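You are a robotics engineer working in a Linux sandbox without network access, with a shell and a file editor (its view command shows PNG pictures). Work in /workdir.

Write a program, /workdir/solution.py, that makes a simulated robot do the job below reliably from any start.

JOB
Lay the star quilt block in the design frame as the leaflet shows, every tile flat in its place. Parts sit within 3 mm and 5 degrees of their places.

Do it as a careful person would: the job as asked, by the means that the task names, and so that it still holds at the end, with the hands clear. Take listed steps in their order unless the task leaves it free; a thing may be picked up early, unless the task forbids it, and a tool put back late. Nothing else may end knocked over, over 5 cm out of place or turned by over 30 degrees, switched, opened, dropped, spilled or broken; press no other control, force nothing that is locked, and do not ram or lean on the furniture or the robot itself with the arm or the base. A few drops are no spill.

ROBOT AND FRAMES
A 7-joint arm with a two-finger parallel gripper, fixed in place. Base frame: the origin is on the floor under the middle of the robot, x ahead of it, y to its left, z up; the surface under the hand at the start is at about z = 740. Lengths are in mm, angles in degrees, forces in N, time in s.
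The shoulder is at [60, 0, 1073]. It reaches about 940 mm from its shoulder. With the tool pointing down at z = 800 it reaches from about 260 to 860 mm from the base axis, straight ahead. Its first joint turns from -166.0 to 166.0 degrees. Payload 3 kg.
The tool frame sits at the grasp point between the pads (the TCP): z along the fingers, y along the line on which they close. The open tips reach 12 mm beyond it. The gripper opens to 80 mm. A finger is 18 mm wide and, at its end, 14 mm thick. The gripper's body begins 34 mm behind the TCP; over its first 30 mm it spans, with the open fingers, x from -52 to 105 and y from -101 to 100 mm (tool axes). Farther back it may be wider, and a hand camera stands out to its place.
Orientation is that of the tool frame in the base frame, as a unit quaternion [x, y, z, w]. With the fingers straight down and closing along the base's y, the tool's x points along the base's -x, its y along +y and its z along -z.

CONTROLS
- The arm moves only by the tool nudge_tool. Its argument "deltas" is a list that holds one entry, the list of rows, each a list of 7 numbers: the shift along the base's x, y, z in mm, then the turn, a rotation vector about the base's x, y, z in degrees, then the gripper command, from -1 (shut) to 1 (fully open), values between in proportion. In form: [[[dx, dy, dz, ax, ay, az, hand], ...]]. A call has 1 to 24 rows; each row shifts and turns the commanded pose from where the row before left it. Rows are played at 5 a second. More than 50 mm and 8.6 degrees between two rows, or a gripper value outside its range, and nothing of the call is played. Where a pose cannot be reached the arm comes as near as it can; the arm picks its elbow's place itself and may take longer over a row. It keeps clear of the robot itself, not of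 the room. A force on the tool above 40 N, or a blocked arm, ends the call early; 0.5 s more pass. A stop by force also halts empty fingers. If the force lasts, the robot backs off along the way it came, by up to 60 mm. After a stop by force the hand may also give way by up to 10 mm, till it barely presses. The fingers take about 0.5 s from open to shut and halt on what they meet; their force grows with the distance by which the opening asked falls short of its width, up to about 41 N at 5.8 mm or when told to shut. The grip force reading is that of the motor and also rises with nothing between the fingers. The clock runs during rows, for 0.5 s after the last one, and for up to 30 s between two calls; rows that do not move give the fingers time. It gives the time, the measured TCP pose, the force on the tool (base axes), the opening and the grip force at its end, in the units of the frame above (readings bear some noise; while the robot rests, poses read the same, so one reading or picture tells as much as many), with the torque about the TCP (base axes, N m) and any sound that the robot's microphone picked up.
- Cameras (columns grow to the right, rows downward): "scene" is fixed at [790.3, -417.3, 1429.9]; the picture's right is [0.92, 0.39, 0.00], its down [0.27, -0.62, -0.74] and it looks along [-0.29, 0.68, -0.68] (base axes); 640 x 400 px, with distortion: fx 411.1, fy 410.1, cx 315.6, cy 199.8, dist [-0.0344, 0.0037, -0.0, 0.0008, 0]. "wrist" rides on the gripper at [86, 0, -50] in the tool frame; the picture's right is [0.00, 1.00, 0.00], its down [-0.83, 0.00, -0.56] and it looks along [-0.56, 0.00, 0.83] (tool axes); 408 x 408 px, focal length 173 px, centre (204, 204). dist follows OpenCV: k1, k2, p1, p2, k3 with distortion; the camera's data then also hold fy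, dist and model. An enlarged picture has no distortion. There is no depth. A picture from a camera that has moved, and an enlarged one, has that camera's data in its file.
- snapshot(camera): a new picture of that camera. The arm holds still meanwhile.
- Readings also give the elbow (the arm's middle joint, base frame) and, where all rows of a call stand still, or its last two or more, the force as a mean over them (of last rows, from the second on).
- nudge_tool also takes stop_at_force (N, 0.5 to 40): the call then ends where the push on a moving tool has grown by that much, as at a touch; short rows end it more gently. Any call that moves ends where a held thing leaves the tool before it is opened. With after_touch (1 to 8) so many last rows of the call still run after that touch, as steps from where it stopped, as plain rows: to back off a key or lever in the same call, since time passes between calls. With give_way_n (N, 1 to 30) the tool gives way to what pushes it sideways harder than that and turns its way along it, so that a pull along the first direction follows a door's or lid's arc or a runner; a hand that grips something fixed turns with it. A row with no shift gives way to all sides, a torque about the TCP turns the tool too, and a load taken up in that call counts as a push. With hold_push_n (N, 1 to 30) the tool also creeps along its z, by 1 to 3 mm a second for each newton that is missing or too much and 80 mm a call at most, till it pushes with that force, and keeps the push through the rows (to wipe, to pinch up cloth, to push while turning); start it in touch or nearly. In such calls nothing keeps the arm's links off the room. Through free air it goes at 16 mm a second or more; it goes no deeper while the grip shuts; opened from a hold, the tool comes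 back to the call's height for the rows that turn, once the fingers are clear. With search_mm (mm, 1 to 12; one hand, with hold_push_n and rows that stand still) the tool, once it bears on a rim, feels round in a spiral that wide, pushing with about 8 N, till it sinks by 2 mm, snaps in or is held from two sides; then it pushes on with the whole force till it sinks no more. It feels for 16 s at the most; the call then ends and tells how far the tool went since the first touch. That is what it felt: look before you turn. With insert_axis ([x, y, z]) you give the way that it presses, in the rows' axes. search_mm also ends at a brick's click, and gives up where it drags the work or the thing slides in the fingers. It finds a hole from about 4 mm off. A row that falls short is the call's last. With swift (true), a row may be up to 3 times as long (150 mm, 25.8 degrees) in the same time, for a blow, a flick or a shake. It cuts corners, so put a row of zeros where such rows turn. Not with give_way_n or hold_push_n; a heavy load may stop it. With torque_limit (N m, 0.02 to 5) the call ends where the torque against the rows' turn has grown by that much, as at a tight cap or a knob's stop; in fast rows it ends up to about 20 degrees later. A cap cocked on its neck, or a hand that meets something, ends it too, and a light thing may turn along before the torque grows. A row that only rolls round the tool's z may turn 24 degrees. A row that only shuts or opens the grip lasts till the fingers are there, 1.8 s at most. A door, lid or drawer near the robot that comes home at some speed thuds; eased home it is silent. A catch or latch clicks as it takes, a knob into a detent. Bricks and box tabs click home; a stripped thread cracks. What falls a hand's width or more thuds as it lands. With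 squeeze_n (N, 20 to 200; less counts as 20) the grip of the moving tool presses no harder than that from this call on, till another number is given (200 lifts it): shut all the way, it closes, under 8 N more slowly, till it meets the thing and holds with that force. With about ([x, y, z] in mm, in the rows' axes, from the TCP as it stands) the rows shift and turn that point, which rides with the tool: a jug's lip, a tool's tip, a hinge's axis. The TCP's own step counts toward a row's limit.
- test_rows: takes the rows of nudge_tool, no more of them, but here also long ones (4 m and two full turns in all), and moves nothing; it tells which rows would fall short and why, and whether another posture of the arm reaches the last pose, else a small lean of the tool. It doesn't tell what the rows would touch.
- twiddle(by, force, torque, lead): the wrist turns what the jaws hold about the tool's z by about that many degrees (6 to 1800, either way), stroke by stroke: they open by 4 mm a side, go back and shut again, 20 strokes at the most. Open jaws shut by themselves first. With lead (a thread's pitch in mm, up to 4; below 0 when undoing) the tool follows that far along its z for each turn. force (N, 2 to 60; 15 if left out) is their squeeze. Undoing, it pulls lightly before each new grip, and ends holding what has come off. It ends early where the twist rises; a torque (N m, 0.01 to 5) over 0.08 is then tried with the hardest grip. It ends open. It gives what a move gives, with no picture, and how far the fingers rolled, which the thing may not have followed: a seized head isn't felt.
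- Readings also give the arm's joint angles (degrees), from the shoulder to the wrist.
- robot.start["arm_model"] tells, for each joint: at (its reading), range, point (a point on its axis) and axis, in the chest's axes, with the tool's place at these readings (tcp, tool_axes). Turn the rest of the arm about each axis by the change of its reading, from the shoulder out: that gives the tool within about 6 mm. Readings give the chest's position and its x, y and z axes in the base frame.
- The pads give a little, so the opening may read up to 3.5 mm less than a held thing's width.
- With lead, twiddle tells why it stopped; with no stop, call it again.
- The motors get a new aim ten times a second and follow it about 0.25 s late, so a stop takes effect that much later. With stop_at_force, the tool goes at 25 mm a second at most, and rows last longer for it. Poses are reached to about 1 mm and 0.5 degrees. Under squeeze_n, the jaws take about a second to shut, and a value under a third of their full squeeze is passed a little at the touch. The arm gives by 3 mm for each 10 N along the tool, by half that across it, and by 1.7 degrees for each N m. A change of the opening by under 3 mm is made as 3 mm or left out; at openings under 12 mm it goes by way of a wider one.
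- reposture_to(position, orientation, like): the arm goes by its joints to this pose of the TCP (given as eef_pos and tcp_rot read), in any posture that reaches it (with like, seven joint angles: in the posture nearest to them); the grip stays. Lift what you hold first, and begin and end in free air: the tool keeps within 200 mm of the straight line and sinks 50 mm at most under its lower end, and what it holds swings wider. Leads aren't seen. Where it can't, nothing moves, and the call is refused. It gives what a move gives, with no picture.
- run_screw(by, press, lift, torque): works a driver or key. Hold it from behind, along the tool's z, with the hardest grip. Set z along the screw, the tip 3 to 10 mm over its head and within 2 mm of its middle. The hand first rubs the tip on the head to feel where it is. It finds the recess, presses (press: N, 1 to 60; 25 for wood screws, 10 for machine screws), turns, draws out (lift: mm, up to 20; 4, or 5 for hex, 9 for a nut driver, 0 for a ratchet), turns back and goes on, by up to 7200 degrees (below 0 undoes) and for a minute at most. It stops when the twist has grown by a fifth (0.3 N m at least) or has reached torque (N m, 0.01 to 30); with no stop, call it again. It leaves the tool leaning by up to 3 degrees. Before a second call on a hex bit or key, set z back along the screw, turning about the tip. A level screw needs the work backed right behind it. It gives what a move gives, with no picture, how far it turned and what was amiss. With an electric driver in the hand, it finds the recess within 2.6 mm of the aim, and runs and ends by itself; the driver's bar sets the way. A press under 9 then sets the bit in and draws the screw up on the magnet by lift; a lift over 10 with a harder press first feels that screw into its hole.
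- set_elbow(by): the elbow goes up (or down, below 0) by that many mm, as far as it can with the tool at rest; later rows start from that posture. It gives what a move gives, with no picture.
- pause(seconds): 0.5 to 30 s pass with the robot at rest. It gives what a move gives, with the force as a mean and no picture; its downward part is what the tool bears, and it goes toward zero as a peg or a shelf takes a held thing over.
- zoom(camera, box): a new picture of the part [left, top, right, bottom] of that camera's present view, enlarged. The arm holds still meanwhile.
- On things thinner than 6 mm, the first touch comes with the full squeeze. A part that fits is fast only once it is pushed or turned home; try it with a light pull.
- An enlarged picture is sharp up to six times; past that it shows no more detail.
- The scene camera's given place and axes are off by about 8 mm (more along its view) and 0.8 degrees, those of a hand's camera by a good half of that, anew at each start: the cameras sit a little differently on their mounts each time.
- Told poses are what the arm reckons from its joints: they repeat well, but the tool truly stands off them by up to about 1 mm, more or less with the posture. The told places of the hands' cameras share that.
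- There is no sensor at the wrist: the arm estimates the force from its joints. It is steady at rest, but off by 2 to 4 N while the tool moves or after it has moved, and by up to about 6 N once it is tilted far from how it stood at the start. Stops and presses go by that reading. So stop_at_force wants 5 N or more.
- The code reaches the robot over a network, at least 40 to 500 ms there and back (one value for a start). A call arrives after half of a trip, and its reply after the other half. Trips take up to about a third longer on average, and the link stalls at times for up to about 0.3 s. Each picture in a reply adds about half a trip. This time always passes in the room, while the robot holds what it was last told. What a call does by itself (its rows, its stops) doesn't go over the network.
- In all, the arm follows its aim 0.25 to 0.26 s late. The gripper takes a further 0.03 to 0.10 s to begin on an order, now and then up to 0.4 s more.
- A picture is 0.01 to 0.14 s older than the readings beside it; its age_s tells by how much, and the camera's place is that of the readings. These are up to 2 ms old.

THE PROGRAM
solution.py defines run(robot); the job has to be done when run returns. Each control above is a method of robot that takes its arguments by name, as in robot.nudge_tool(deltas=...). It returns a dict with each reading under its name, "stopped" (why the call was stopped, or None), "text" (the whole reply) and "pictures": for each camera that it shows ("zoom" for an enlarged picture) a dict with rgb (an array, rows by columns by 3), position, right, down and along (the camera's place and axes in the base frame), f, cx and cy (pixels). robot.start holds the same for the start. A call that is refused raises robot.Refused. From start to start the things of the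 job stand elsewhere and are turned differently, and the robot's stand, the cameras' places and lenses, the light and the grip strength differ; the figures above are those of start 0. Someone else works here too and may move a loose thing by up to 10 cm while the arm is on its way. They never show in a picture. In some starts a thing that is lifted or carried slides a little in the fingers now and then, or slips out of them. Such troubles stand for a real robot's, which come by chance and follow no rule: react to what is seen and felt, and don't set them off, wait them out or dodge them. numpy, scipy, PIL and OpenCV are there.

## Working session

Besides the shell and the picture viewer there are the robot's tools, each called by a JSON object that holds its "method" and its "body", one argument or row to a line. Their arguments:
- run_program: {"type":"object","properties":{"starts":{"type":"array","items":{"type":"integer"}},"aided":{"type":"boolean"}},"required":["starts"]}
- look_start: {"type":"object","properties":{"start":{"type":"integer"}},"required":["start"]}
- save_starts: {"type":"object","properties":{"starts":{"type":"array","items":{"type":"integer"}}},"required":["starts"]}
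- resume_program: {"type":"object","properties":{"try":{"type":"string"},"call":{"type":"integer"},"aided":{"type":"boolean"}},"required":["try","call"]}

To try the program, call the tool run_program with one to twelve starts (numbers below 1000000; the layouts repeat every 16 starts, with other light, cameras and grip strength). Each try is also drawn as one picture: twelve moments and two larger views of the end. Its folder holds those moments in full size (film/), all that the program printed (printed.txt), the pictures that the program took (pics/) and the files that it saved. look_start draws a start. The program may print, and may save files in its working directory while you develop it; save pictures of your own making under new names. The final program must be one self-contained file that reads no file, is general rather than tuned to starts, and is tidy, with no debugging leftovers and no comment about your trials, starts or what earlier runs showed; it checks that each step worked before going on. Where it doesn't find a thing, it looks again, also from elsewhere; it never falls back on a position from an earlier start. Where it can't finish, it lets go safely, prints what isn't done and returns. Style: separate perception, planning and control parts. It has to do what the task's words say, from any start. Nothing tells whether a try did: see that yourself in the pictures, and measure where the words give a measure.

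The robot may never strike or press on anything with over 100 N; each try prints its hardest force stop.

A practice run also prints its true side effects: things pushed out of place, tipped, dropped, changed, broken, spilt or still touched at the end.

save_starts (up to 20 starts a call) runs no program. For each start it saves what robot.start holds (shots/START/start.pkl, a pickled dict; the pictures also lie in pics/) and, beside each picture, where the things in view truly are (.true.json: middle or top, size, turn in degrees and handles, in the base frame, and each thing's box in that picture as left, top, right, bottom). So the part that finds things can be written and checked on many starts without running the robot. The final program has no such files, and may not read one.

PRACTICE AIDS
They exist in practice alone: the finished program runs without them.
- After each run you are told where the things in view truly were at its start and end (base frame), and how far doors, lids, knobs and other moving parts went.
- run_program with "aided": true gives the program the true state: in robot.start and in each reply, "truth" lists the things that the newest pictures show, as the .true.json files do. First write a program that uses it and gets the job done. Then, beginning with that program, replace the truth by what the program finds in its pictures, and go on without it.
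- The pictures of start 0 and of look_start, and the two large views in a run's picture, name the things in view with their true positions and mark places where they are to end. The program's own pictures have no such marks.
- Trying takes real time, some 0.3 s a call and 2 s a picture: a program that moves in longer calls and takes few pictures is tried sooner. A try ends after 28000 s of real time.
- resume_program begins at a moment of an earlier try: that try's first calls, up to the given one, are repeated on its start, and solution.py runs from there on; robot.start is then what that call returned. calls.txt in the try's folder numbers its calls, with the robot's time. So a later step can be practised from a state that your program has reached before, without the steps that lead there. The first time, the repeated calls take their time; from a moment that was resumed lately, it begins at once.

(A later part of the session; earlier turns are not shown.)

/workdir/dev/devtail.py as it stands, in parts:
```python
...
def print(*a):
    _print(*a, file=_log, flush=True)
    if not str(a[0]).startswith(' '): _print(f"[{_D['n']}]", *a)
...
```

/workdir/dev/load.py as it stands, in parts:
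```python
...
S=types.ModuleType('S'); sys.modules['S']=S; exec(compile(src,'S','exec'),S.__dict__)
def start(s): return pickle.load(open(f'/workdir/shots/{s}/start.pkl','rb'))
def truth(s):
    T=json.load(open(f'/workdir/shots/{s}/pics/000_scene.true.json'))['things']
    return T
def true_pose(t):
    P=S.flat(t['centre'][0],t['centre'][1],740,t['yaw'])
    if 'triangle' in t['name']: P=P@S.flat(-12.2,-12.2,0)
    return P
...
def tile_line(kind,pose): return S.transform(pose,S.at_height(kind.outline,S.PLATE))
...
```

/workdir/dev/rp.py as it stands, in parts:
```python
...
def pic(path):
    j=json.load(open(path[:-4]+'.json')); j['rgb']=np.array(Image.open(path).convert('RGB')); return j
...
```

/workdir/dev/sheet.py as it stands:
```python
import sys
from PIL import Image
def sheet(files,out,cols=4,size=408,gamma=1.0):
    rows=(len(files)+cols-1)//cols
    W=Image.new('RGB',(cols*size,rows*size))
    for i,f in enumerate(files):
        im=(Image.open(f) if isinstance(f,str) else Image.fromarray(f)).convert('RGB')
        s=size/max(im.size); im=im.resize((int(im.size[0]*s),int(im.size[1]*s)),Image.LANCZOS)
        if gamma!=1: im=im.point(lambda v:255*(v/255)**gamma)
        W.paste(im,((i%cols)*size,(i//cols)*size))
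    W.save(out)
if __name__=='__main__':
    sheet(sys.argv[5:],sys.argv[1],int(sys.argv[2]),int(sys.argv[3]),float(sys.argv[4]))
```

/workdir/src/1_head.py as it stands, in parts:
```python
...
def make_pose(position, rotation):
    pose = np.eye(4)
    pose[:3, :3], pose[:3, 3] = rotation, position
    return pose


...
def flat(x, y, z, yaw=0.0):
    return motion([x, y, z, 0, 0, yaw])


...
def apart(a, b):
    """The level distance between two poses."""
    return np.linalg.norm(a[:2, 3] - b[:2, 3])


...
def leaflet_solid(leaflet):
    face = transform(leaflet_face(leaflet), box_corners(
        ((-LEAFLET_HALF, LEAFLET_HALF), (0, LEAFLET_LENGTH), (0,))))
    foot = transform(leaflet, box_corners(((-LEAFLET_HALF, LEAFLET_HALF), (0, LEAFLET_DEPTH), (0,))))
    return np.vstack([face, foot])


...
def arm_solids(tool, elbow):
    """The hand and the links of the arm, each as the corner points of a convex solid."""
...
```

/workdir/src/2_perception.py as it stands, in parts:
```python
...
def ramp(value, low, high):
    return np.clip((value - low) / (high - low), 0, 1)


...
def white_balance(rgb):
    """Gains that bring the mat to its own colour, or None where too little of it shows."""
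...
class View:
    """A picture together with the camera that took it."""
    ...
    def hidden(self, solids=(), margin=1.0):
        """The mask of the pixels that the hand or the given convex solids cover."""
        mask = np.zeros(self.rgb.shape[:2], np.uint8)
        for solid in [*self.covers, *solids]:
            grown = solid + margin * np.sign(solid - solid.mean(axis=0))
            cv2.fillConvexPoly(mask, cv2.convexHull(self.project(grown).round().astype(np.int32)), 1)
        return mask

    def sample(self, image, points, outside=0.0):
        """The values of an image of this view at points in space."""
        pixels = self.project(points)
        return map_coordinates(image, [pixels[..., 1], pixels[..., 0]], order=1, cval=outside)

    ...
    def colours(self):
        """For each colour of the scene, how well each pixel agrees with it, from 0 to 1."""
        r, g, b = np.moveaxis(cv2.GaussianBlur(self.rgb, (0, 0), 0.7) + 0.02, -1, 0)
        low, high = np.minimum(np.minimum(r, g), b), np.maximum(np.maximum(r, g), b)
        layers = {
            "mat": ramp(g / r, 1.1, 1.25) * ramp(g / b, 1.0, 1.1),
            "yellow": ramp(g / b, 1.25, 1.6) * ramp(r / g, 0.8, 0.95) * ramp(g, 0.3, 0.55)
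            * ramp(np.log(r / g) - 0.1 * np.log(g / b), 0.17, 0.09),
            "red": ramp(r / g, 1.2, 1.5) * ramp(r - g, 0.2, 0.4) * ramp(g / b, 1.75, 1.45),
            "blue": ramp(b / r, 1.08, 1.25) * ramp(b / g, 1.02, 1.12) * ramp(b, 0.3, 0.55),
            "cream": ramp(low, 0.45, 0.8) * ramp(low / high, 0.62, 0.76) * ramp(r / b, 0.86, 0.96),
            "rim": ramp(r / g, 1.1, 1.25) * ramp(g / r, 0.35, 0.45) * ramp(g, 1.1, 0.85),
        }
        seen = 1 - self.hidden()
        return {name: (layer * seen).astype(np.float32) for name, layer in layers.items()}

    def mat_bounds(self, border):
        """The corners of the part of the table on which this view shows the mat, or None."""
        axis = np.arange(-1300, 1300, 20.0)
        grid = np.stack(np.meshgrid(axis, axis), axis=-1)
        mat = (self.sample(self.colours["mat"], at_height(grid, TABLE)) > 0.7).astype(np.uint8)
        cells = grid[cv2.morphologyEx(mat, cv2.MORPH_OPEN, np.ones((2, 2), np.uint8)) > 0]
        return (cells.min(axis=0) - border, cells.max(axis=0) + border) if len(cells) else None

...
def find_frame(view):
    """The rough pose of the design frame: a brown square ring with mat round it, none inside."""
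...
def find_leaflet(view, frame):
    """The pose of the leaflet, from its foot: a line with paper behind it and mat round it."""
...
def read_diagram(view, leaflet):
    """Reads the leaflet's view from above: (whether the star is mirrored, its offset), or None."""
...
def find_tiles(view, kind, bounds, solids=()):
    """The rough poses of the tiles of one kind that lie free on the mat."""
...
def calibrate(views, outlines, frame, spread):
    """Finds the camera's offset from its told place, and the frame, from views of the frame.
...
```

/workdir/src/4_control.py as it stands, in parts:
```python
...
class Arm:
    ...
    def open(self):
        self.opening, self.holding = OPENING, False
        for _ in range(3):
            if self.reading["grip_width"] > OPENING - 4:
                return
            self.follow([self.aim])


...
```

```bash
cd /workdir; cat dev/col5.py; cat > dev/bench.py <<'EOF'
from load import *
import os
from multiprocessing import Pool
cv2.setNumThreads(1)
def one(s):
    d=start(s); T=truth(s); frame=true_pose(T[0])
    tool=S.make_pose(d['eef_pos'],S.Rotation.from_quat(d['tcp_rot']).as_matrix()); pic=d['pictures']['scene']
    g=S.white_balance(pic['rgb'])
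    v=S.View(pic,np.eye(4),g,tool,S.arm_solids(tool,d['elbow']))
    F=S.find_frame(v)
    if F is None: return s,'NOFRAME'
    ferr=S.apart(F,frame)
    v.correction,fit=S.calibrate([v],[F],frame,S.SCENE_DOUBT)
    r=None
    for L in S.find_leaflet(v,frame):
        r=S.read_diagram(v,L)
        if r: break
    if not r: return s,'NOLEAF'
    leaflet=L@S.flat(r[1][0],0,0)
    det=[(k,P) for k in S.STEPS for P in S.find_tiles(v,k,v.mat_bounds(40),solids=[S.leaflet_solid(leaflet)])]
    tiles=[([k for k in S.STEPS if t['name'].startswith(k.name)][0],true_pose(t)) for t in T if 'tile' in t['name']]
    fp=[(k.name,P[:2,3].round()) for k,P in det if min([S.apart(P,q) for kk,q in tiles if kk is k]+[99])>15]
    hid=v.hidden().astype(np.float32)
    miss=[k.name+('(h)' if v.sample(hid,tile_line(k,q),1.0).max()>0 else '') for k,q in tiles if min([S.apart(P,q) for kk,P in det if kk is k]+[99])>15]
    return s,f'f{ferr:.0f} {fit.share:.2f} mir {r[0]} n {len(tiles)} miss {miss} fp {fp}'
if __name__=='__main__':
    ss=[int(a) for a in sys.argv[1:]] or sorted(int(x) for x in os.listdir('/workdir/shots'))
    with Pool(2) as p:
        for s,o in p.imap(one,ss):
            if 'miss [] fp []' not in o or 'True' in o: print(s,o,flush=True)
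EOF
cd dev; time python3 bench.py > /tmp/bench_old.txt; cat /tmp/bench_old.txt
```

```text
from rp import *
rec={}
for run in sorted(os.path.basename(x) for x in glob.glob('/workdir/runs/010*')+glob.glob('/workdir/runs/007*')):
    for e in fits(run):
        if e['what']=='tile' and e['spread']==S.LYING and e['share']>.6:
            v=view(run,e['view']); k=KIND[e['kind']]
            pts=S.transform(e['pose'],S.at_height(np.vstack([s*np.linspace(a,b,8) for s in(.6,.75) for a,b in zip(k.outline,np.roll(k.outline,-1,0))]),8))
            ok=v.sample(v.hidden([S.tile_solids(k,e['pose'])[1]]).astype('f'),pts,1)<.01
            px=np.array([v.sample(v.rgb[...,i],pts[ok]) for i in range(3)]).T+.02
            rec.setdefault(k.name,[]).append(np.r_[np.median(px,0),v.sample(v.colours[k.name],pts[ok]).mean()])
        if e['what']=='frame' and e['view']['n']<40:
            v=view(run,e['view']); pts=S.transform(e['pose'],[[x,y,9] for x in(-60,0,60) for y in(-60,0,60) if x or y])
            ok=v.sample(v.hidden(e['solids']).astype('f'),pts,1)<.01
            px=np.array([v.sample(cv2.blur(v.rgb[...,i],(3,3)),pts[ok]) for i in range(3)]).T+.02
            if len(px): rec.setdefault('floor',[]).append(np.r_[px[px[:,1].argmax()],0])
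for k,r in rec.items():
    r=np.array(r); q=[0,2,10,50,90,100]; print(k,len(r),'low',np.percentile(r[:,:3].min(1),q),'high',np.percentile(r[:,:3].max(1),q),'\n   r/b',np.percentile(np.log(r[:,0]/r[:,2]),q),'b/g',np.percentile(np.log(r[:,2]/r[:,1]),q),'layer',np.percentile(r[:,3],q))
1 f12 1.00 mir False n 12 miss ['cream(h)', 'cream(h)', 'blue(h)', 'blue(h)'] fp []
2 f13 1.00 mir False n 13 miss ['cream'] fp []
3 f6 1.00 mir False n 13 miss ['cream(h)'] fp []
6 f35 1.00 mir False n 13 miss ['blue(h)'] fp []
7 f17 1.00 mir False n 13 miss ['cream(h)'] fp []
9 f39 1.00 mir False n 13 miss ['red(h)', 'red(h)'] fp []
15 f32 1.00 mir False n 13 miss ['blue(h)'] fp []
17 f20 1.00 mir False n 13 miss ['cream', 'cream', 'cream', 'cream'] fp []
18 f15 0.99 mir False n 13 miss ['cream'] fp []
110 f3 1.00 mir False n 13 miss ['cream(h)'] fp []
127 f25 1.00 mir False n 13 miss ['red(h)', 'red(h)', 'cream(h)', 'blue(h)', 'blue(h)'] fp []
134 f43 1.00 mir False n 13 miss ['cream(h)'] fp []
140 f25 1.00 mir False n 13 miss ['red(h)'] fp []
144 f19 1.00 mir False n 13 miss ['red(h)'] fp []
153 f38 1.00 mir False n 13 miss ['blue(h)'] fp []
155 f18 1.00 mir False n 13 miss ['cream', 'cream'] fp []
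156 f19 1.00 mir False n 13 miss ['red(h)'] fp []
158 f2 1.00 mir False n 13 miss ['yellow(h)', 'red(h)', 'red(h)', 'blue(h)'] fp []
161 f24 1.00 mir False n 13 miss ['blue(h)'] fp []
167 f29 0.99 mir False n 13 miss ['red(h)', 'cream'] fp []
168 f19 1.00 mir False n 13 miss ['red(h)', 'blue(h)'] fp []
170 f21 0.98 mir False n 13 miss ['red(h)'] fp []
173 f25 1.00 mir False n 13 miss ['red(h)'] fp []
177 f16 0.99 mir False n 13 miss ['cream', 'blue(h)'] fp []
real	3m19.865s
user	6m25.086s
sys	0m5.347s
```

```bash
cd /workdir; python3 - <<'EOF'
p='src/2_perception.py'; s=open(p).read()
s=s.replace('''            "mat": ramp(g / r, 1.1, 1.25) * ramp(g / b, 1.0, 1.1),''','''            "mat": ramp(g / r, 1.1, 1.25) * ramp(g / b, 1.0, 1.1) * ramp(r, 1.25, 1.1),''')
s=s.replace('''"blue": ramp(b / r, 1.08, 1.25) * ramp(b / g, 1.02, 1.12) * ramp(b, 0.3, 0.55),''','''"blue": ramp(b / r, 1.2, 1.36) * ramp(b / g, 1.05, 1.15) * ramp(b, 0.3, 0.55),''')
s=s.replace('''"cream": ramp(low, 0.45, 0.8) * ramp(low / high, 0.62, 0.76) * ramp(r / b, 0.86, 0.96),''','''"cream": ramp(low, 0.6, 0.95) * ramp(low / high, 0.62, 0.74) * ramp(r / b, 0.72, 0.8),''')
open(p,'w').write(s)
EOF
cd dev; time python3 bench.py > /tmp/bench_new.txt; cat /tmp/bench_new.txt; python3 col5.py
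```

```text
1 f12 1.00 mir False n 12 miss ['cream(h)', 'cream(h)', 'blue(h)', 'blue(h)'] fp []
3 f6 1.00 mir False n 13 miss ['cream(h)'] fp []
6 f35 1.00 mir False n 13 miss ['blue(h)'] fp []
7 f17 1.00 mir False n 13 miss ['cream(h)'] fp []
9 f39 1.00 mir False n 13 miss ['red(h)', 'red(h)'] fp []
15 f32 1.00 mir False n 13 miss ['blue(h)'] fp []
110 f3 1.00 mir False n 13 miss ['cream(h)'] fp []
127 f25 1.00 mir False n 13 miss ['red(h)', 'red(h)', 'cream(h)', 'blue(h)', 'blue(h)'] fp []
134 f43 1.00 mir False n 13 miss ['cream(h)'] fp []
140 f25 1.00 mir False n 13 miss ['red(h)'] fp []
144 f21 1.00 mir False n 13 miss ['red(h)'] fp []
149 f26 1.00 mir False n 13 miss ['cream'] fp []
153 f38 1.00 mir False n 13 miss ['blue(h)'] fp []
156 f19 1.00 mir False n 13 miss ['red(h)'] fp []
158 f2 1.00 mir False n 13 miss ['yellow(h)', 'red(h)', 'red(h)', 'blue(h)'] fp []
161 f24 1.00 mir False n 13 miss ['blue(h)'] fp []
167 f29 0.99 mir False n 13 miss ['red(h)'] fp []
168 f19 1.00 mir False n 13 miss ['red(h)', 'blue(h)'] fp []
170 f21 0.98 mir False n 13 miss ['red(h)'] fp []
173 f25 1.00 mir False n 13 miss ['red(h)'] fp []
177 f16 0.99 mir False n 13 miss ['blue(h)'] fp []
yellow 15 low [0.31 0.32 0.34 0.39 0.51 0.59] high [1.16 1.19 1.27 1.38 1.56 1.72] 
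   r/b [1.06 1.06 1.08 1.28 1.35 1.39] b/g [-1.21 -1.21 -1.2  -1.13 -1.02 -0.99] layer [0.92 0.93 0.94 0.97 0.98 0.99]
floor 49 low [0.38 0.39 0.46 0.66 0.85 1.01] high [0.4  0.42 0.48 0.69 0.91 1.07] 
   r/b [-0.09 -0.09 -0.08 -0.06 -0.04 -0.01] b/g [-0.02  0.01  0.02  0.04  0.05  0.07] layer [0. 0. 0. 0. 0. 0.]
red 94 low [0.12 0.13 0.15 0.21 0.31 0.44] high [0.83 0.86 0.91 1.04 1.33 1.55] 
   r/b [1.26 1.3  1.37 1.64 1.85 1.97] b/g [-1.1  -0.3  -0.17 -0.1  -0.04  0.  ] layer [0.46 0.6  0.8  0.91 0.94 0.96]
cream 84 low [0.76 0.77 1.08 1.36 1.63 1.86] high [1.   1.   1.24 1.48 1.71 1.92] 
   r/b [-0.09 -0.07 -0.    0.08  0.17  0.28] b/g [-0.16 -0.15 -0.11 -0.07 -0.02  0.03] layer [0.45 0.45 0.92 1.   1.   1.  ]
blue 59 low [0.53 0.57 0.62 0.79 0.99 1.16] high [0.92 0.96 1.07 1.33 1.65 1.83] 
   r/b [-0.57 -0.56 -0.55 -0.52 -0.48 -0.45] b/g [0.23 0.25 0.26 0.29 0.32 0.33] layer [0.96 0.98 0.99 1.   1.   1.  ]
real	3m11.530s
user	6m12.696s
sys	0m5.162s
```

```bash
cd /workdir/dev; grep -n '"cream"\|"blue": \|"mat": ' ../src/2_perception.py; cat > an12.py <<'EOF'
from load import *
ims=[]
for s in (149,17,155):
    d=start(s); T=truth(s); frame=true_pose(T[0])
    tool=S.make_pose(d['eef_pos'],S.Rotation.from_quat(d['tcp_rot']).as_matrix()); pic=d['pictures']['scene']
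    v=S.View(pic,np.eye(4),S.white_balance(pic['rgb']),tool,S.arm_solids(tool,d['elbow']))
    ims.append(np.hstack([pic['rgb'],np.dstack([v.colours['cream'],v.colours['mat'],v.colours['blue']])*255]).astype(np.uint8))
    for t in T:
        if t['name'].startswith('cream'):
            P=true_pose(t); print(s,t['centre'],t.get('box'))
Image.fromarray(np.vstack(ims)).save('/tmp/a.png')
EOF
python3 an12.py
```

```text
78:            "mat": ramp(g / r, 1.1, 1.25) * ramp(g / b, 1.0, 1.1) * ramp(r, 1.25, 1.1),
82:            "blue": ramp(b / r, 1.2, 1.36) * ramp(b / g, 1.05, 1.15) * ramp(b, 0.3, 0.55),
83:            "cream": ramp(low, 0.6, 0.95) * ramp(low / high, 0.62, 0.74) * ramp(r / b, 0.72, 0.8),
159:                ("cream", 0.4, along & (y > 3) & (y < 25)),
149 [704.0, 208.0, 751.0] [310, 259, 341, 274]
149 [410.0, 650.0, 751.0] [300, 135, 321, 144]
149 [483.0, 356.0, 751.0] [279, 190, 296, 207]
149 [188.0, 708.0, 751.0] [262, 113, 277, 124]
17 [523.0, 210.0, 751.0] [378, 201, 410, 221]
17 [231.0, 555.0, 751.0] [215, 326, 248, 357]
17 [358.0, 646.0, 751.0] [170, 271, 202, 302]
17 [244.0, 685.0, 751.0] [133, 319, 180, 341]
155 [494.0, 129.0, 751.0] [322, 248, 354, 268]
155 [408.0, 622.0, 751.0] [337, 110, 363, 121]
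155 [5.0, 582.0, 751.0] [213, 95, 238, 107]
155 [197.0, 461.0, 751.0] [258, 134, 279, 150]
```

View /tmp/a.png

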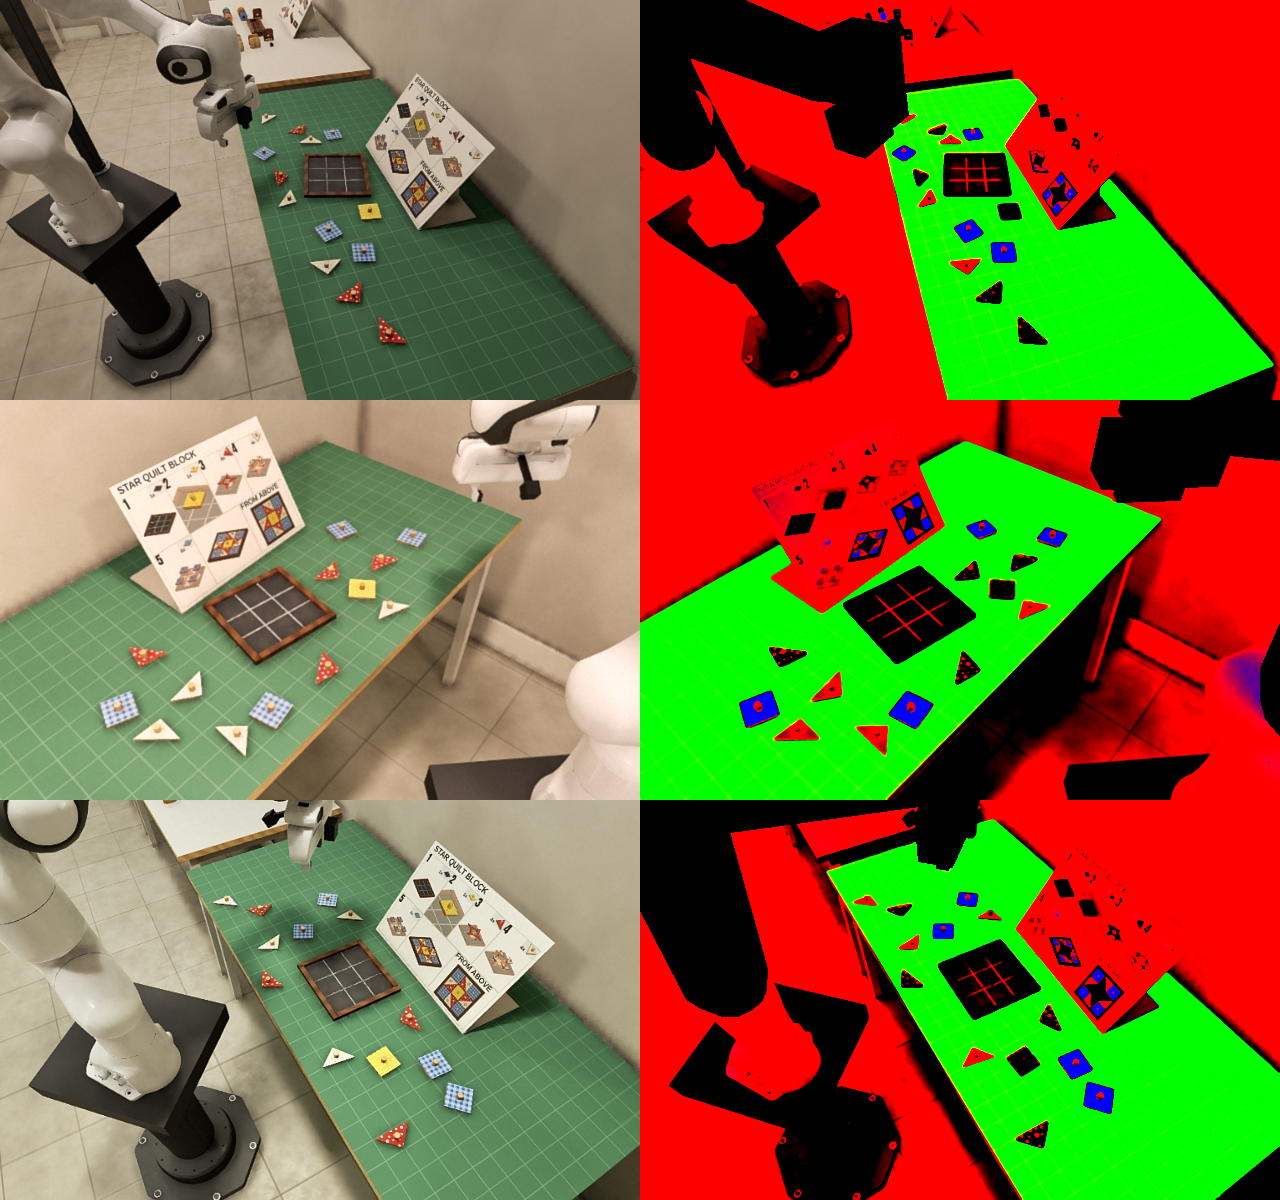

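```bash
cd /workdir; for s in 18 24 25 26 27; do echo "== $s"; cut -c1-220 runs/010_start$s/printed.txt | head -40; done; grep -n "SLID" -B14 -A22 runs/010_start25/log.txt | cut -c1-200 | sed -n 1,110p
```

```text
== 18
[102] A red tile needs another go: the tile slipped out of the fingers.
[110] tumbled@[107, 110] [536.27 201.81 739.8    0.33   2.3  125.66] sl 1.9 118 0.61 | truth off [ 0.3 -0.2 -0.2] 0.7 tilt 0 5.4s
[121] SLID red [-0.16  0.03 -0.11  0.09  0.23 -3.85] hold [-0.3  -0.19 23.16]
[213] tumbled@[210, 213] [345.29 418.55 768.93 -61.32 -60.07 148.19] sl 60.0 65 0.52 | truth off [-74.1 -73.5  19.9] -64.5 tilt 0 2.4s
[213] A cream tile needs another go: the hand can't get at it.
[225] tumbled@[219, 225] None 5.9s
[225] A cream tile needs another go: it is not where it was seen.
[238] A cream tile needs another go: it is not where it was seen.
[249] A cream tile needs another go: it is not where it was seen.
[262] A cream tile needs another go: it is not where it was seen.
[271] tumbled@[266, 271] None 6.1s
[274] tumbled@[266, 271] None 5.8s
[274] A cream tile needs another go: it is not where it was seen.
[281] tumbled@[278, 281] [383.6  393.89 742.16   1.53   3.9  -52.27] sl 4.0 56 0.63 | truth off [-35.8 -98.2  -6.8] 90.7 tilt 0 4.8s
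[287] A cream tile needs another go: the fingers met something on their way down.
[302] tumbled@[294, 302] [354.31 225.1  764.52  42.31 -14.31 -10.82] sl 44.6 50 0.60 | truth off [-132.  -135.9   15.5] -51.1 tilt 0 2.8s
[302] A cream tile needs another go: the hand can't get at it.
[311] tumbled@[306, 311] None 5.9s
[315] tumbled@[306, 311, 315] [383.98 431.27 788.49  20.83   8.91 -62.88] sl 21.5 63 0.64 | truth off [-35.4 -60.8  39.5] 81.3 tilt 0 8.4s
[327] tumbled@[324, 327] [355.4  438.97 766.99 -59.78 -39.41 163.29] sl 47.3 63 0.53 | truth off [-64.  -53.1  18. ] -49.7 tilt 0 5.4s
[327] A cream tile needs another go: the hand can't get at it.
[336] tumbled@[333, 336] [223.1  335.62 750.36  15.03  69.66 -16.71] sl 71.0 57 0.51 | truth off [ -17.7 -159.2   10.4] 27.0 tilt 0 5.6s
[336] A cream tile needs another go: the hand can't get at it.
[343] tumbled@[340, 343] None 3.5s
[346] tumbled@[340, 343, 346] [245.05 345.8  765.31  33.92  17.88 -28.44] sl 37.9 45 0.58 | truth off [   4.3 -149.    25.3] 18.1 tilt 0 7.5s
[346] A cream tile needs another go: the hand can't get at it.
[353] tumbled@[350, 353] None 5.8s
[356] tumbled@[350, 353, 356] None 12.7s
[360] tumbled@[350, 353, 356, 360] None 22.9s
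[360] A cream tile needs another go: it is not where it was seen.
[454] A blue tile needs another go: it is not where it was seen.
[491] The star quilt block is laid.
[491] real time 2696
== 24
[188] A cream tile needs another go: the tile slipped out of the fingers.
[306] The star quilt block is laid.
[306] real time 1141
== 25
[126] SLID cream [-0.36 -0.57 -1.2  -1.    0.42  3.27] hold [ 0.37  0.2  22.89]
[186] SLID cream [ 3.44 -4.36  2.81 10.6  -1.41 -1.82] hold [ 0.89 -5.22 18.92]
[199] SLID cream [-1.52  3.85  0.06 14.13 16.84  7.1 ] hold [-1.05 -1.64 18.19]
[205] A cream tile needs another go: the hand can't bring it to its place as it is held.
[212] tumbled@[209, 212] [427.46 310.31 741.48  -2.05   1.11 -42.48] sl 2.3 188 0.83 | truth off [-0.3  0.5  1.5] -1.5 tilt 0 8.2s
[328] The star quilt block is laid.
[328] real time 1201
== 26
[24] SLID yellow [-0.11  0.16 -1.02 -0.28  0.04 -1.61] hold [-9.91  0.08 24.32]
[297] The star quilt block is laid.
[297] real time 1153
== 27
[24] SLID yellow [ 0.05  0.1  -0.43  0.05 -0.15 -4.42] hold [-0.1   0.51 21.68]
[108] SLID red [-0.52 -0.3  -5.34 -1.95  0.26 -1.72] hold [-0.34  0.33 27.53]
[139] A cream tile needs another go: it does not seem to lie flat in its place.
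[146] tumbled@[143, 146] [ 413.51  448.65  750.94    1.25   -1.74 -137.43] sl 1.7 172 0.78 | truth off [-1.8 -0.6  1.9] -1.4 tilt 0 8.2s
[256] A blue tile needs another go: the tile slipped out of the fingers.
[334] The star quilt block is laid.
[334] real time 1249
127-    refit@115 cream sp4 d [0.52 0.14 0.35 0.14 0.1  2.59] 106 1.00 z 740.4 sl 0.2 0.2s | truth off [-0.2  0.2  0.4] -1.4 tilt 0
128-    locate@115 [444.08 684.53 740.35   0.07   0.17  68.59] 1.2s
129-   plan cream at [444.08 684.53  68.59] r 785 roll 240 tilt 0 strain 0.0 -> slot 8 [568. 396.] roll 238 strain 0.0 0.1s
130-  #116 125.6 rows 7 d [-7.6 -7.5 -0.7] at [443.8, 683.8, 806.6] F [1.4, -1.0, 1.5] w 24.8 q [ 49  67  21  54 -22  62 -52] 
131-    refit@117 cream sp4 d [-0.14  0.03  0.32  0.09 -0.01  2.47] 109 1.00 z 740.3 sl 0.1 0.2s | truth off [-0.3  0.   0.3] -1.5 tilt 0
132-    locate@117 [443.99 684.41 740.32   0.08   0.04  68.47] 1.3s
133-   plan cream at [443.99 684.41  68.47] r 785 roll 240 tilt 0 strain 0.0 -> slot 8 [568. 396.] roll 238 strain 0.0 0.1s
134-  #118 128.6 rows 1 d [ -0.1  -0.1 -23.8] at [443.2, 683.7, 781.7] F [1.3, 0.6, 0.1] w 24.8 q [ 50  70  21  52 -22  61 -52] 
135-  #119 130.0 rows 4 d [  0.1   0.  -19.9] at [443.3, 683.7, 761.7] F [1.0, 0.9, 2.1] w 24.8 q [ 50  73  20  50 -22  60 -52] 
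136-  #120 131.0 rows 1 d [0. 0. 0.] at [443.3, 683.7, 761.9] F [1.0, 0.9, 2.4] w 11.5 q [ 50  73  20  50 -22  60 -52] 
137-    refit@122 cream sp1.5 d [ 0.15  0.65 -0.1  -0.1   0.22  0.2 ] 68 1.00 z 740.2 sl 0.2 0.2s | truth off [-0.2  1.2  0.2] -1.3 tilt 0
138-  #123 132.4 rows 2 d [ 0.   0.  43.7] at [443.1, 683.8, 805.7] F [0.4, -0.1, 0.9] w 11.5 q [ 50  67  21  54 -22  62 -52] 
139-  #124 134.3 rows 7 d [ 124.2 -288.9   -0.1] at [567.3, 394.0, 805.9] F [0.0, 0.2, 1.0] w 11.9 q [ 22  40  17 105 -17  38 -47] 
140-    refit@126 cream sp0.25 d [-0.36 -0.57 -1.2  -1.    0.42  3.27] 61 0.86 z 782.9 sl 1.4 0.2s | truth off [0.5 0.5 1.9] -1.9 tilt 1
141:SLID cream [-0.36 -0.57 -1.2  -1.    0.42  3.27] hold [ 0.37  0.2  22.89]
142-    frame@125 d [ 1.68 -0.58 -0.19  0.04  0.06 -0.04] 113 0.99 at [528.16 457.44  43.75]
143-  #127 136.4 rows 5 d [  1.7   1.1 -22.3] at [569.1, 395.9, 782.7] F [-0.2, 0.8, 1.2] w 11.9 q [ 22  42  16 104 -17  36 -45] 
144-    refit@129 cream sp0.25 d [ 0.07  0.22 -0.25  0.22  0.31  0.26] 69 0.97 z 759.3 sl 0.4 0.2s | truth off [-0.1  1.   0.3] -0.8 tilt 0
145-    frame@128 d [-0.12 -0.05 -0.13  0.09  0.06  0.03] 89 0.95 at [528.11 457.32  43.78]
146-  #130 138.4 rows 5 d [ -0.   -0.3 -11.4] at [569.3, 395.4, 772.6] F [-0.5, 0.3, 4.4] w 11.9 q [ 23  44  15 104 -17  34 -44] 
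147-   release; in frame [-12.42 -72.53   9.36   0.08  -0.1   -0.05] bias 0.3 0.6 -0.1
148-  #131 139.3 rows 1 d [0. 0. 0.] at [569.3, 395.4, 771.6] F [-0.2, 0.4, 1.7] w 24.8 q [ 23  44  15 104 -17  34 -44] 
149-  #132 140.3 rows 2 d [ 0.   0.  35.5] at [568.7, 395.4, 807.0] F [0.1, -0.1, -0.3] w 24.8 q [ 22  39  17 105 -16  37 -44] 
150-    frame@133 d [ 0.17  0.3  -0.12  0.06  0.1  -0.  ] 105 1.00 at [528.03 457.65  43.77]
151-    refit@134 cream sp1.5 d [ 0.05  0.27 -0.27 -0.17  0.14 -0.06] 104 0.95 z 749.1 sl 0.1 0.2s | truth off [0.2 0.8 0.1] -1.3 tilt 0
152-   tiles@135 c(512,264) c(378,372) b(806,248) b(714,366) b(232,596) c(148,690) b(196,772) 2.4s
153-   plan cream at [148. 690. 150.] r 696 roll 120 tilt 0 strain 0.0 -> slot 11 [589. 499.] roll 143 strain 0.0 0.1s
154-  #136 146.3 rows 12 d [-421.4  293.9   -1.4] at [147.8, 689.8, 805.8] F [0.7, -0.1, 0.6] w 24.8 q [77 46  7 91 -8 44 65] 
155-    refit@137 cream sp4 d [-0.2   1.09  0.48 -0.12  0.11  0.1 ] 101 1.00 z 740.5 sl 0.2 0.2s | truth off [0.  1.2 0.5] -0.9 tilt 0
156-    locate@137 [145.63 684.96 740.48  -0.19  -0.12 150.1 ] 0.8s
157-   plan cream at [145.63 684.96 150.1 ] r 690 roll 120 tilt 0 strain 0.0 -> slot 11 [589. 499.] roll 143 strain 0.0 0.1s
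158-  #138 148.0 rows 1 d [ -2.4  -5.2 -23.5] at [145.1, 684.5, 783.4] F [0.4, 1.4, 1.3] w 24.8 q [77 48  7 92 -8 41 65] 
159-  #139 149.5 rows 5 d [  0.   -0.  -20.2] at [145.8, 684.0, 762.4] F [0.3, -0.3, 2.2] w 24.8 q [77 50  7 91 -8 40 65] 
160-  #140 150.5 rows 1 d [0. 0. 0.] at [145.7, 684.0, 762.5] F [0.3, -0.2, 2.3] w 11.5 q [77 50  7 91 -8 40 65] 
161-    refit@142 cream sp1.5 d [-0.21 -0.64  0.09 -0.01 -0.01  0.23] 73 1.00 z 740.6 sl 0.2 0.2s | truth off [0.7 1.3 0.6] -0.7 tilt 0
162-  #143 151.8 rows 2 d [ 0.   0.  43.5] at [145.7, 683.7, 805.4] F [1.0, -1.2, -0.7] w 11.5 q [77 45  7 93 -8 43 64] 
163-  #144 154.8 rows 11 d [ 442.5 -186.2   -0. ] at [588.4, 498.2, 805.8] F [-0.9, 1.0, 0.6] w 11.5 q [42 51  1 81 -1 48 38] 
--
197-    refit@174 cream sp1.5 d [-0.05 -0.36  0.34  0.03  0.11 -0.05] 95 1.00 z 749.3 sl 0.2 0.2s | truth off [-0.3  0.8  0.3] -1.2 tilt 0
198-   tiles@175 c(378,372) b(806,248) b(714,366) b(232,596) b(196,772) 2.7s
199-   plan cream at [378. 372. -48.] r 489 roll 130 tilt 0 strain 0.0 -> slot 5 [465. 415.] roll 135 strain 0.0 0.1s
200-  #176 189.5 rows 11 d [-106.8 -144.1   -1. ] at [378.0, 370.8, 805.7] F [0.7, 0.6, 0.7] w 24.5 q [ 49  20   1 139  -1  20  51] 
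201-    refit@177 cream sp4 d [-0.76  0.29  0.38  0.25 -0.1  -1.38] 109 1.00 z 740.4 sl 0.3 0.2s | truth off [0.9 0.9 0.4] -1.4 tilt 0
202-    locate@177 [379.71 370.76 740.38   0.19  -0.2  -49.38] 1.3s
203-   plan cream at [379.71 370.76 -49.38] r 489 roll 130 tilt 0 strain 0.0 -> slot 5 [465. 415.] roll 137 strain 0.0 0.1s
204-  #178 191.8 rows 1 d [  1.6  -1.2 -23.6] at [379.3, 370.0, 782.1] F [0.7, 0.1, 2.9] w 24.5 q [ 49  24   0 138  -1  18  50] 
205-  #179 193.2 rows 4 d [  0.    0.  -19.9] at [379.4, 370.3, 761.9] F [0.3, -1.2, 2.0] w 24.5 q [ 49  27   0 137  -1  15  51] 
206-  #180 194.2 rows 1 d [0. 0. 0.] at [379.6, 370.4, 762.1] F [0.1, -1.3, 2.3] w 12.2 q [ 49  27   0 137  -1  15  51] 
207-    refit@182 cream sp1.5 d [-0.09  0.25  0.   -0.07 -0.06 -0.06] 68 1.00 z 740.4 sl 0.2 0.2s | truth off [1.1 0.3 0.4] -1.4 tilt 0
208-  #183 195.6 rows 2 d [ 0.   0.  43.6] at [379.0, 370.0, 806.1] F [-0.4, 0.0, -0.6] w 12.2 q [ 48  20   1 139  -1  21  50] 
209-  #184 196.7 rows 3 d [85.  43.8 -0.2] at [464.3, 414.1, 805.7] F [-1.7, -0.6, 1.7] w 11.5 q [ 45  30   1 120  -1  30  44] 
210-    refit@186 cream sp0.25 d [ 3.44 -4.36  2.81 10.6  -1.41 -1.82] 37 0.59 z 786.9 sl 10.6 0.2s | truth off [-0.3 -4.6 22.9] -6.5 tilt 9
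211:SLID cream [ 3.44 -4.36  2.81 10.6  -1.41 -1.82] hold [ 0.89 -5.22 18.92]
212-    frame@185 d [ 1.17 -2.07  0.32  0.01 -0.17  0.07] 116 1.00 at [527.87 455.32  43.77]
213-  #187 198.1 rows 2 d [ 5.7  6.8 -3.8] at [470.0, 420.1, 801.4] F [-0.2, -0.4, 1.4] w 11.5 q [ 43  35   3 110   0  46  40] 
214-    refit@189 cream sp0.25 d [ 0.    0.    0.   -0.    0.01 -0.05] 28 0.44 z 783.5 sl 0.1 0.2s | truth off [ 1.1 -4.1 31.5] -5.2 tilt 18
215-    frame@188 d [-0.37 -0.24  0.23  0.   -0.07 -0.01] 93 1.00 at [527.78 454.89  43.76]
216-  #190 200.2 rows 5 d [ -0.1  -0.3 -23.4] at [469.5, 420.1, 786.9] F [1.2, 0.1, 0.0] w 11.5 q [ 43  36   2 109   0  45  40] stopped in row 5: the force on the tool changed by as much as was asked;
217-  #191 201.3 rows 2 d [ 0.1 -0.  -8.5] at [469.7, 419.9, 786.3] F [0.8, -0.5, 0.2] w 11.5 q [ 43  37   3 110   0  44  40] stopped in row 2: the force on the tool changed by as much as was asked; t
218-    refit@193 cream sp0.25 d [-0.    0.12  0.05 -0.04 -0.2   1.39] 26 0.41 z 768.8 sl 0.1 0.2s | truth off [ 0.5 -5.1 25.8] -4.8 tilt 11
219-    frame@192 d [-0.18  0.2   0.2  -0.06  0.06  0.02] 68 0.99 at [527.5  454.91  43.79]
220-  #194 202.9 rows 9 d [ -0.2   0.1 -20.1] at [469.4, 419.8, 785.9] F [0.2, 0.0, -0.1] w 11.5 q [ 43  37   3 110   0  44  40] stopped in row 3: the force on the tool changed by as much as was asked
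221-  #195 204.1 rows 8 d [ -0.1   0.2 -19.7] at [469.6, 420.1, 785.3] F [0.3, -1.3, 0.4] w 11.5 q [ 43  37   3 109   0  44  40] stopped in row 3: the force on the tool changed by as much as was asked
222-  #196 205.1 rows 2 d [-0.   0.2 -7.3] at [469.7, 420.1, 784.3] F [0.6, -0.5, 1.4] w 11.5 q [ 43  37   3 109   0  44  40] stopped in row 2: the force on the tool changed by as much as was asked; t
223-  #197 206.3 rows 2 d [-0.   0.2 -6.3] at [469.7, 420.4, 782.9] F [0.1, -0.7, 2.7] w 11.5 q [ 43  37   3 109   0  44  41] stopped in row 2: the force on the tool changed by as much as was asked; t
224-    refit@199 cream sp0.25 d [-1.52  3.85  0.06 14.13 16.84  7.1 ] 43 0.73 z 765.6 sl 22.0 0.3s | truth off [ 0.7 -1.5 13.6] 4.9 tilt 1
225:SLID cream [-1.52  3.85  0.06 14.13 16.84  7.1 ] hold [-1.05 -1.64 18.19]
226-    frame@198 d [ 0.17 -0.2   0.08 -0.04  0.04  0.02] 67 0.99 at [527.76 454.89  43.81]
227-  #200 207.6 rows 1 d [ 0.   0.  23.7] at [469.8, 420.2, 806.1] F [-0.5, -0.2, -0.7] w 11.5 q [ 43  34   3 110   0  46  41] 
228-  #201 208.8 rows 3 d [ -40.7 -108.8   -5. ] at [429.0, 311.2, 801.6] F [1.0, 0.5, 1.0] w 11.5 q [ 38  22   2 132   0  36  36] 
229-  #202 211.3 rows 12 d [  0.   0. -44.] at [429.6, 311.8, 771.2] F [0.0, -1.1, 4.1] w 11.5 q [ 38  27   2 132   0  32  36] stopped in row 10: the force on the tool changed by as much as was asked;
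230-  #203 212.5 rows 4 d [ -0.1  -0.1 -13.7] at [429.9, 311.5, 771.0] F [0.1, -1.1, 3.7] w 11.5 q [ 38  27   2 131   0  32  36] stopped in row 3: the force on the tool changed by as much as was asked
231-   release; in frame [-172.79  -36.85   13.49   24.      2.05  -81.91] bias 0.2 0.7 0.4
232-  #204 213.4 rows 1 d [0. 0. 0.] at [428.6, 311.2, 771.0] F [0.8, -0.3, 2.0] w 24.5 q [ 38  27   2 132   0  32  36] 
233-  #205 214.4 rows 2 d [ 0.   0.  42.7] at [429.0, 311.2, 813.3] F [-1.3, 0.7, 0.5] w 24.5 q [ 38  21   2 133   0  37  36] 
234-A cream tile needs another go: the hand can't bring it to its place as it is held.
235-   tiles@206 c(429,309)! b(806,248) b(714,366) b(232,596) b(196,772) 2.7s
236-  #207 219.0 rows 6 d [-0.8 -3.4 41. ] at [428.1, 307.7, 854.6] F [0.8, -1.2, -0.9] w 24.5 q [ 32  12   7 142  -4  27   3] 
237-  #210 223.8 rows 11 d [ 0.   0.1 -0. ] at [428.2, 307.8, 854.2] F [-0.1, -0.2, -1.2] w 24.5 q [ 20  12  19 142  -9  27 -74] 
238-tumbled@[209, 212] [427.46 310.31 741.48  -2.05   1.11 -42.48] sl 2.3 188 0.83 | truth off [-0.3  0.5  1.5] -1.5 tilt 0 8.2s
239-   plan cream at [427.46 310.31 -42.48] r 482 roll 320 tilt 2 strain 0.2 -> slot 5 [467. 414.] roll 311 strain 0.0 0.1s
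240-  #213 236.6 rows 8 d [ -0.4   2.2 -48.9] at [427.6, 310.1, 805.6] F [1.0, -1.3, 1.5] w 24.5 q [  12   22   25  138  -22   26 -125] 
241-    refit@214 cream sp4 d [ 0.34  0.36  0.38 -0.09  0.09 -0.74] 102 1.00 z 740.4 sl 0.1 0.2s | truth off [0.2 0.5 0.4] -1.7 tilt 0
242-    locate@214 [427.96 310.34 740.38  -0.05   0.11 -42.74] 0.9s
243-   plan cream at [427.96 310.34 -42.74] r 481 roll 320 tilt 0 strain 0.0 -> slot 5 [467. 414.] roll 311 strain 0.0 0.1s
244-  #215 238.6 rows 1 d [ -0.1  -0.5 -23.6] at [427.7, 310.2, 781.7] F [0.5, 0.5, 2.3] w 24.5 q [  16   25   20  138  -25   20 -122] 
245-  #216 240.0 rows 4 d [  0.   -0.1 -19.9] at [428.2, 310.4, 762.5] F [1.4, 0.4, 2.3] w 24.5 q [  19   28   17  137  -28   17 -120] 
246-  #217 241.0 rows 1 d [0. 0. 0.] at [427.9, 310.6, 762.2] F [1.0, -0.3, 2.4] w 11.9 q [  19   28   17  137  -28   17 -119] 
247-    refit@219 cream sp1.5 d [-0.18 -0.54 -0.31  0.02 -0.06 -0.13] 72 1.00 z 740.1 sl 0.1 0.2s | truth off [-0.3  0.   0.1] -1.9 tilt 0
```

```bash
cd /workdir; cat dev/an11.py; cat dev/sheet.py
```

```text
from rp import *
ims=[]
for run,ns in (('010_start25',(182,186,189,193,199,126)),('010_start27',(104,108))):
  for e in fits(run):
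    if e['what']=='tile' and e['view']['n'] in ns:
        v=view(run,e['view']); ims.append(overlay(v,KIND[e['kind']],e['pose'],e['solids'],scale=2))
        t=min((t for t in e['truth'] if t['name'].startswith(e['kind'])),key=lambda t:S.apart(true_pose(t),e['pose']))
        print(e['view']['n'],v.tool[:3,3],{k:x for k,x in t.items() if k not in('name','box')})
sheet(ims,'/tmp/a.png',4,400)
import sys
from PIL import Image
def sheet(files,out,cols=4,size=408,gamma=1.0):
    rows=(len(files)+cols-1)//cols
    W=Image.new('RGB',(cols*size,rows*size))
    for i,f in enumerate(files):
        im=(Image.open(f) if isinstance(f,str) else Image.fromarray(f)).convert('RGB')
        s=size/max(im.size); im=im.resize((int(im.size[0]*s),int(im.size[1]*s)),Image.LANCZOS)
        if gamma!=1: im=im.point(lambda v:255*(v/255)**gamma)
        W.paste(im,((i%cols)*size,(i//cols)*size))
    W.save(out)
if __name__=='__main__':
    sheet(sys.argv[5:],sys.argv[1],int(sys.argv[2]),int(sys.argv[3]),float(sys.argv[4]))
```

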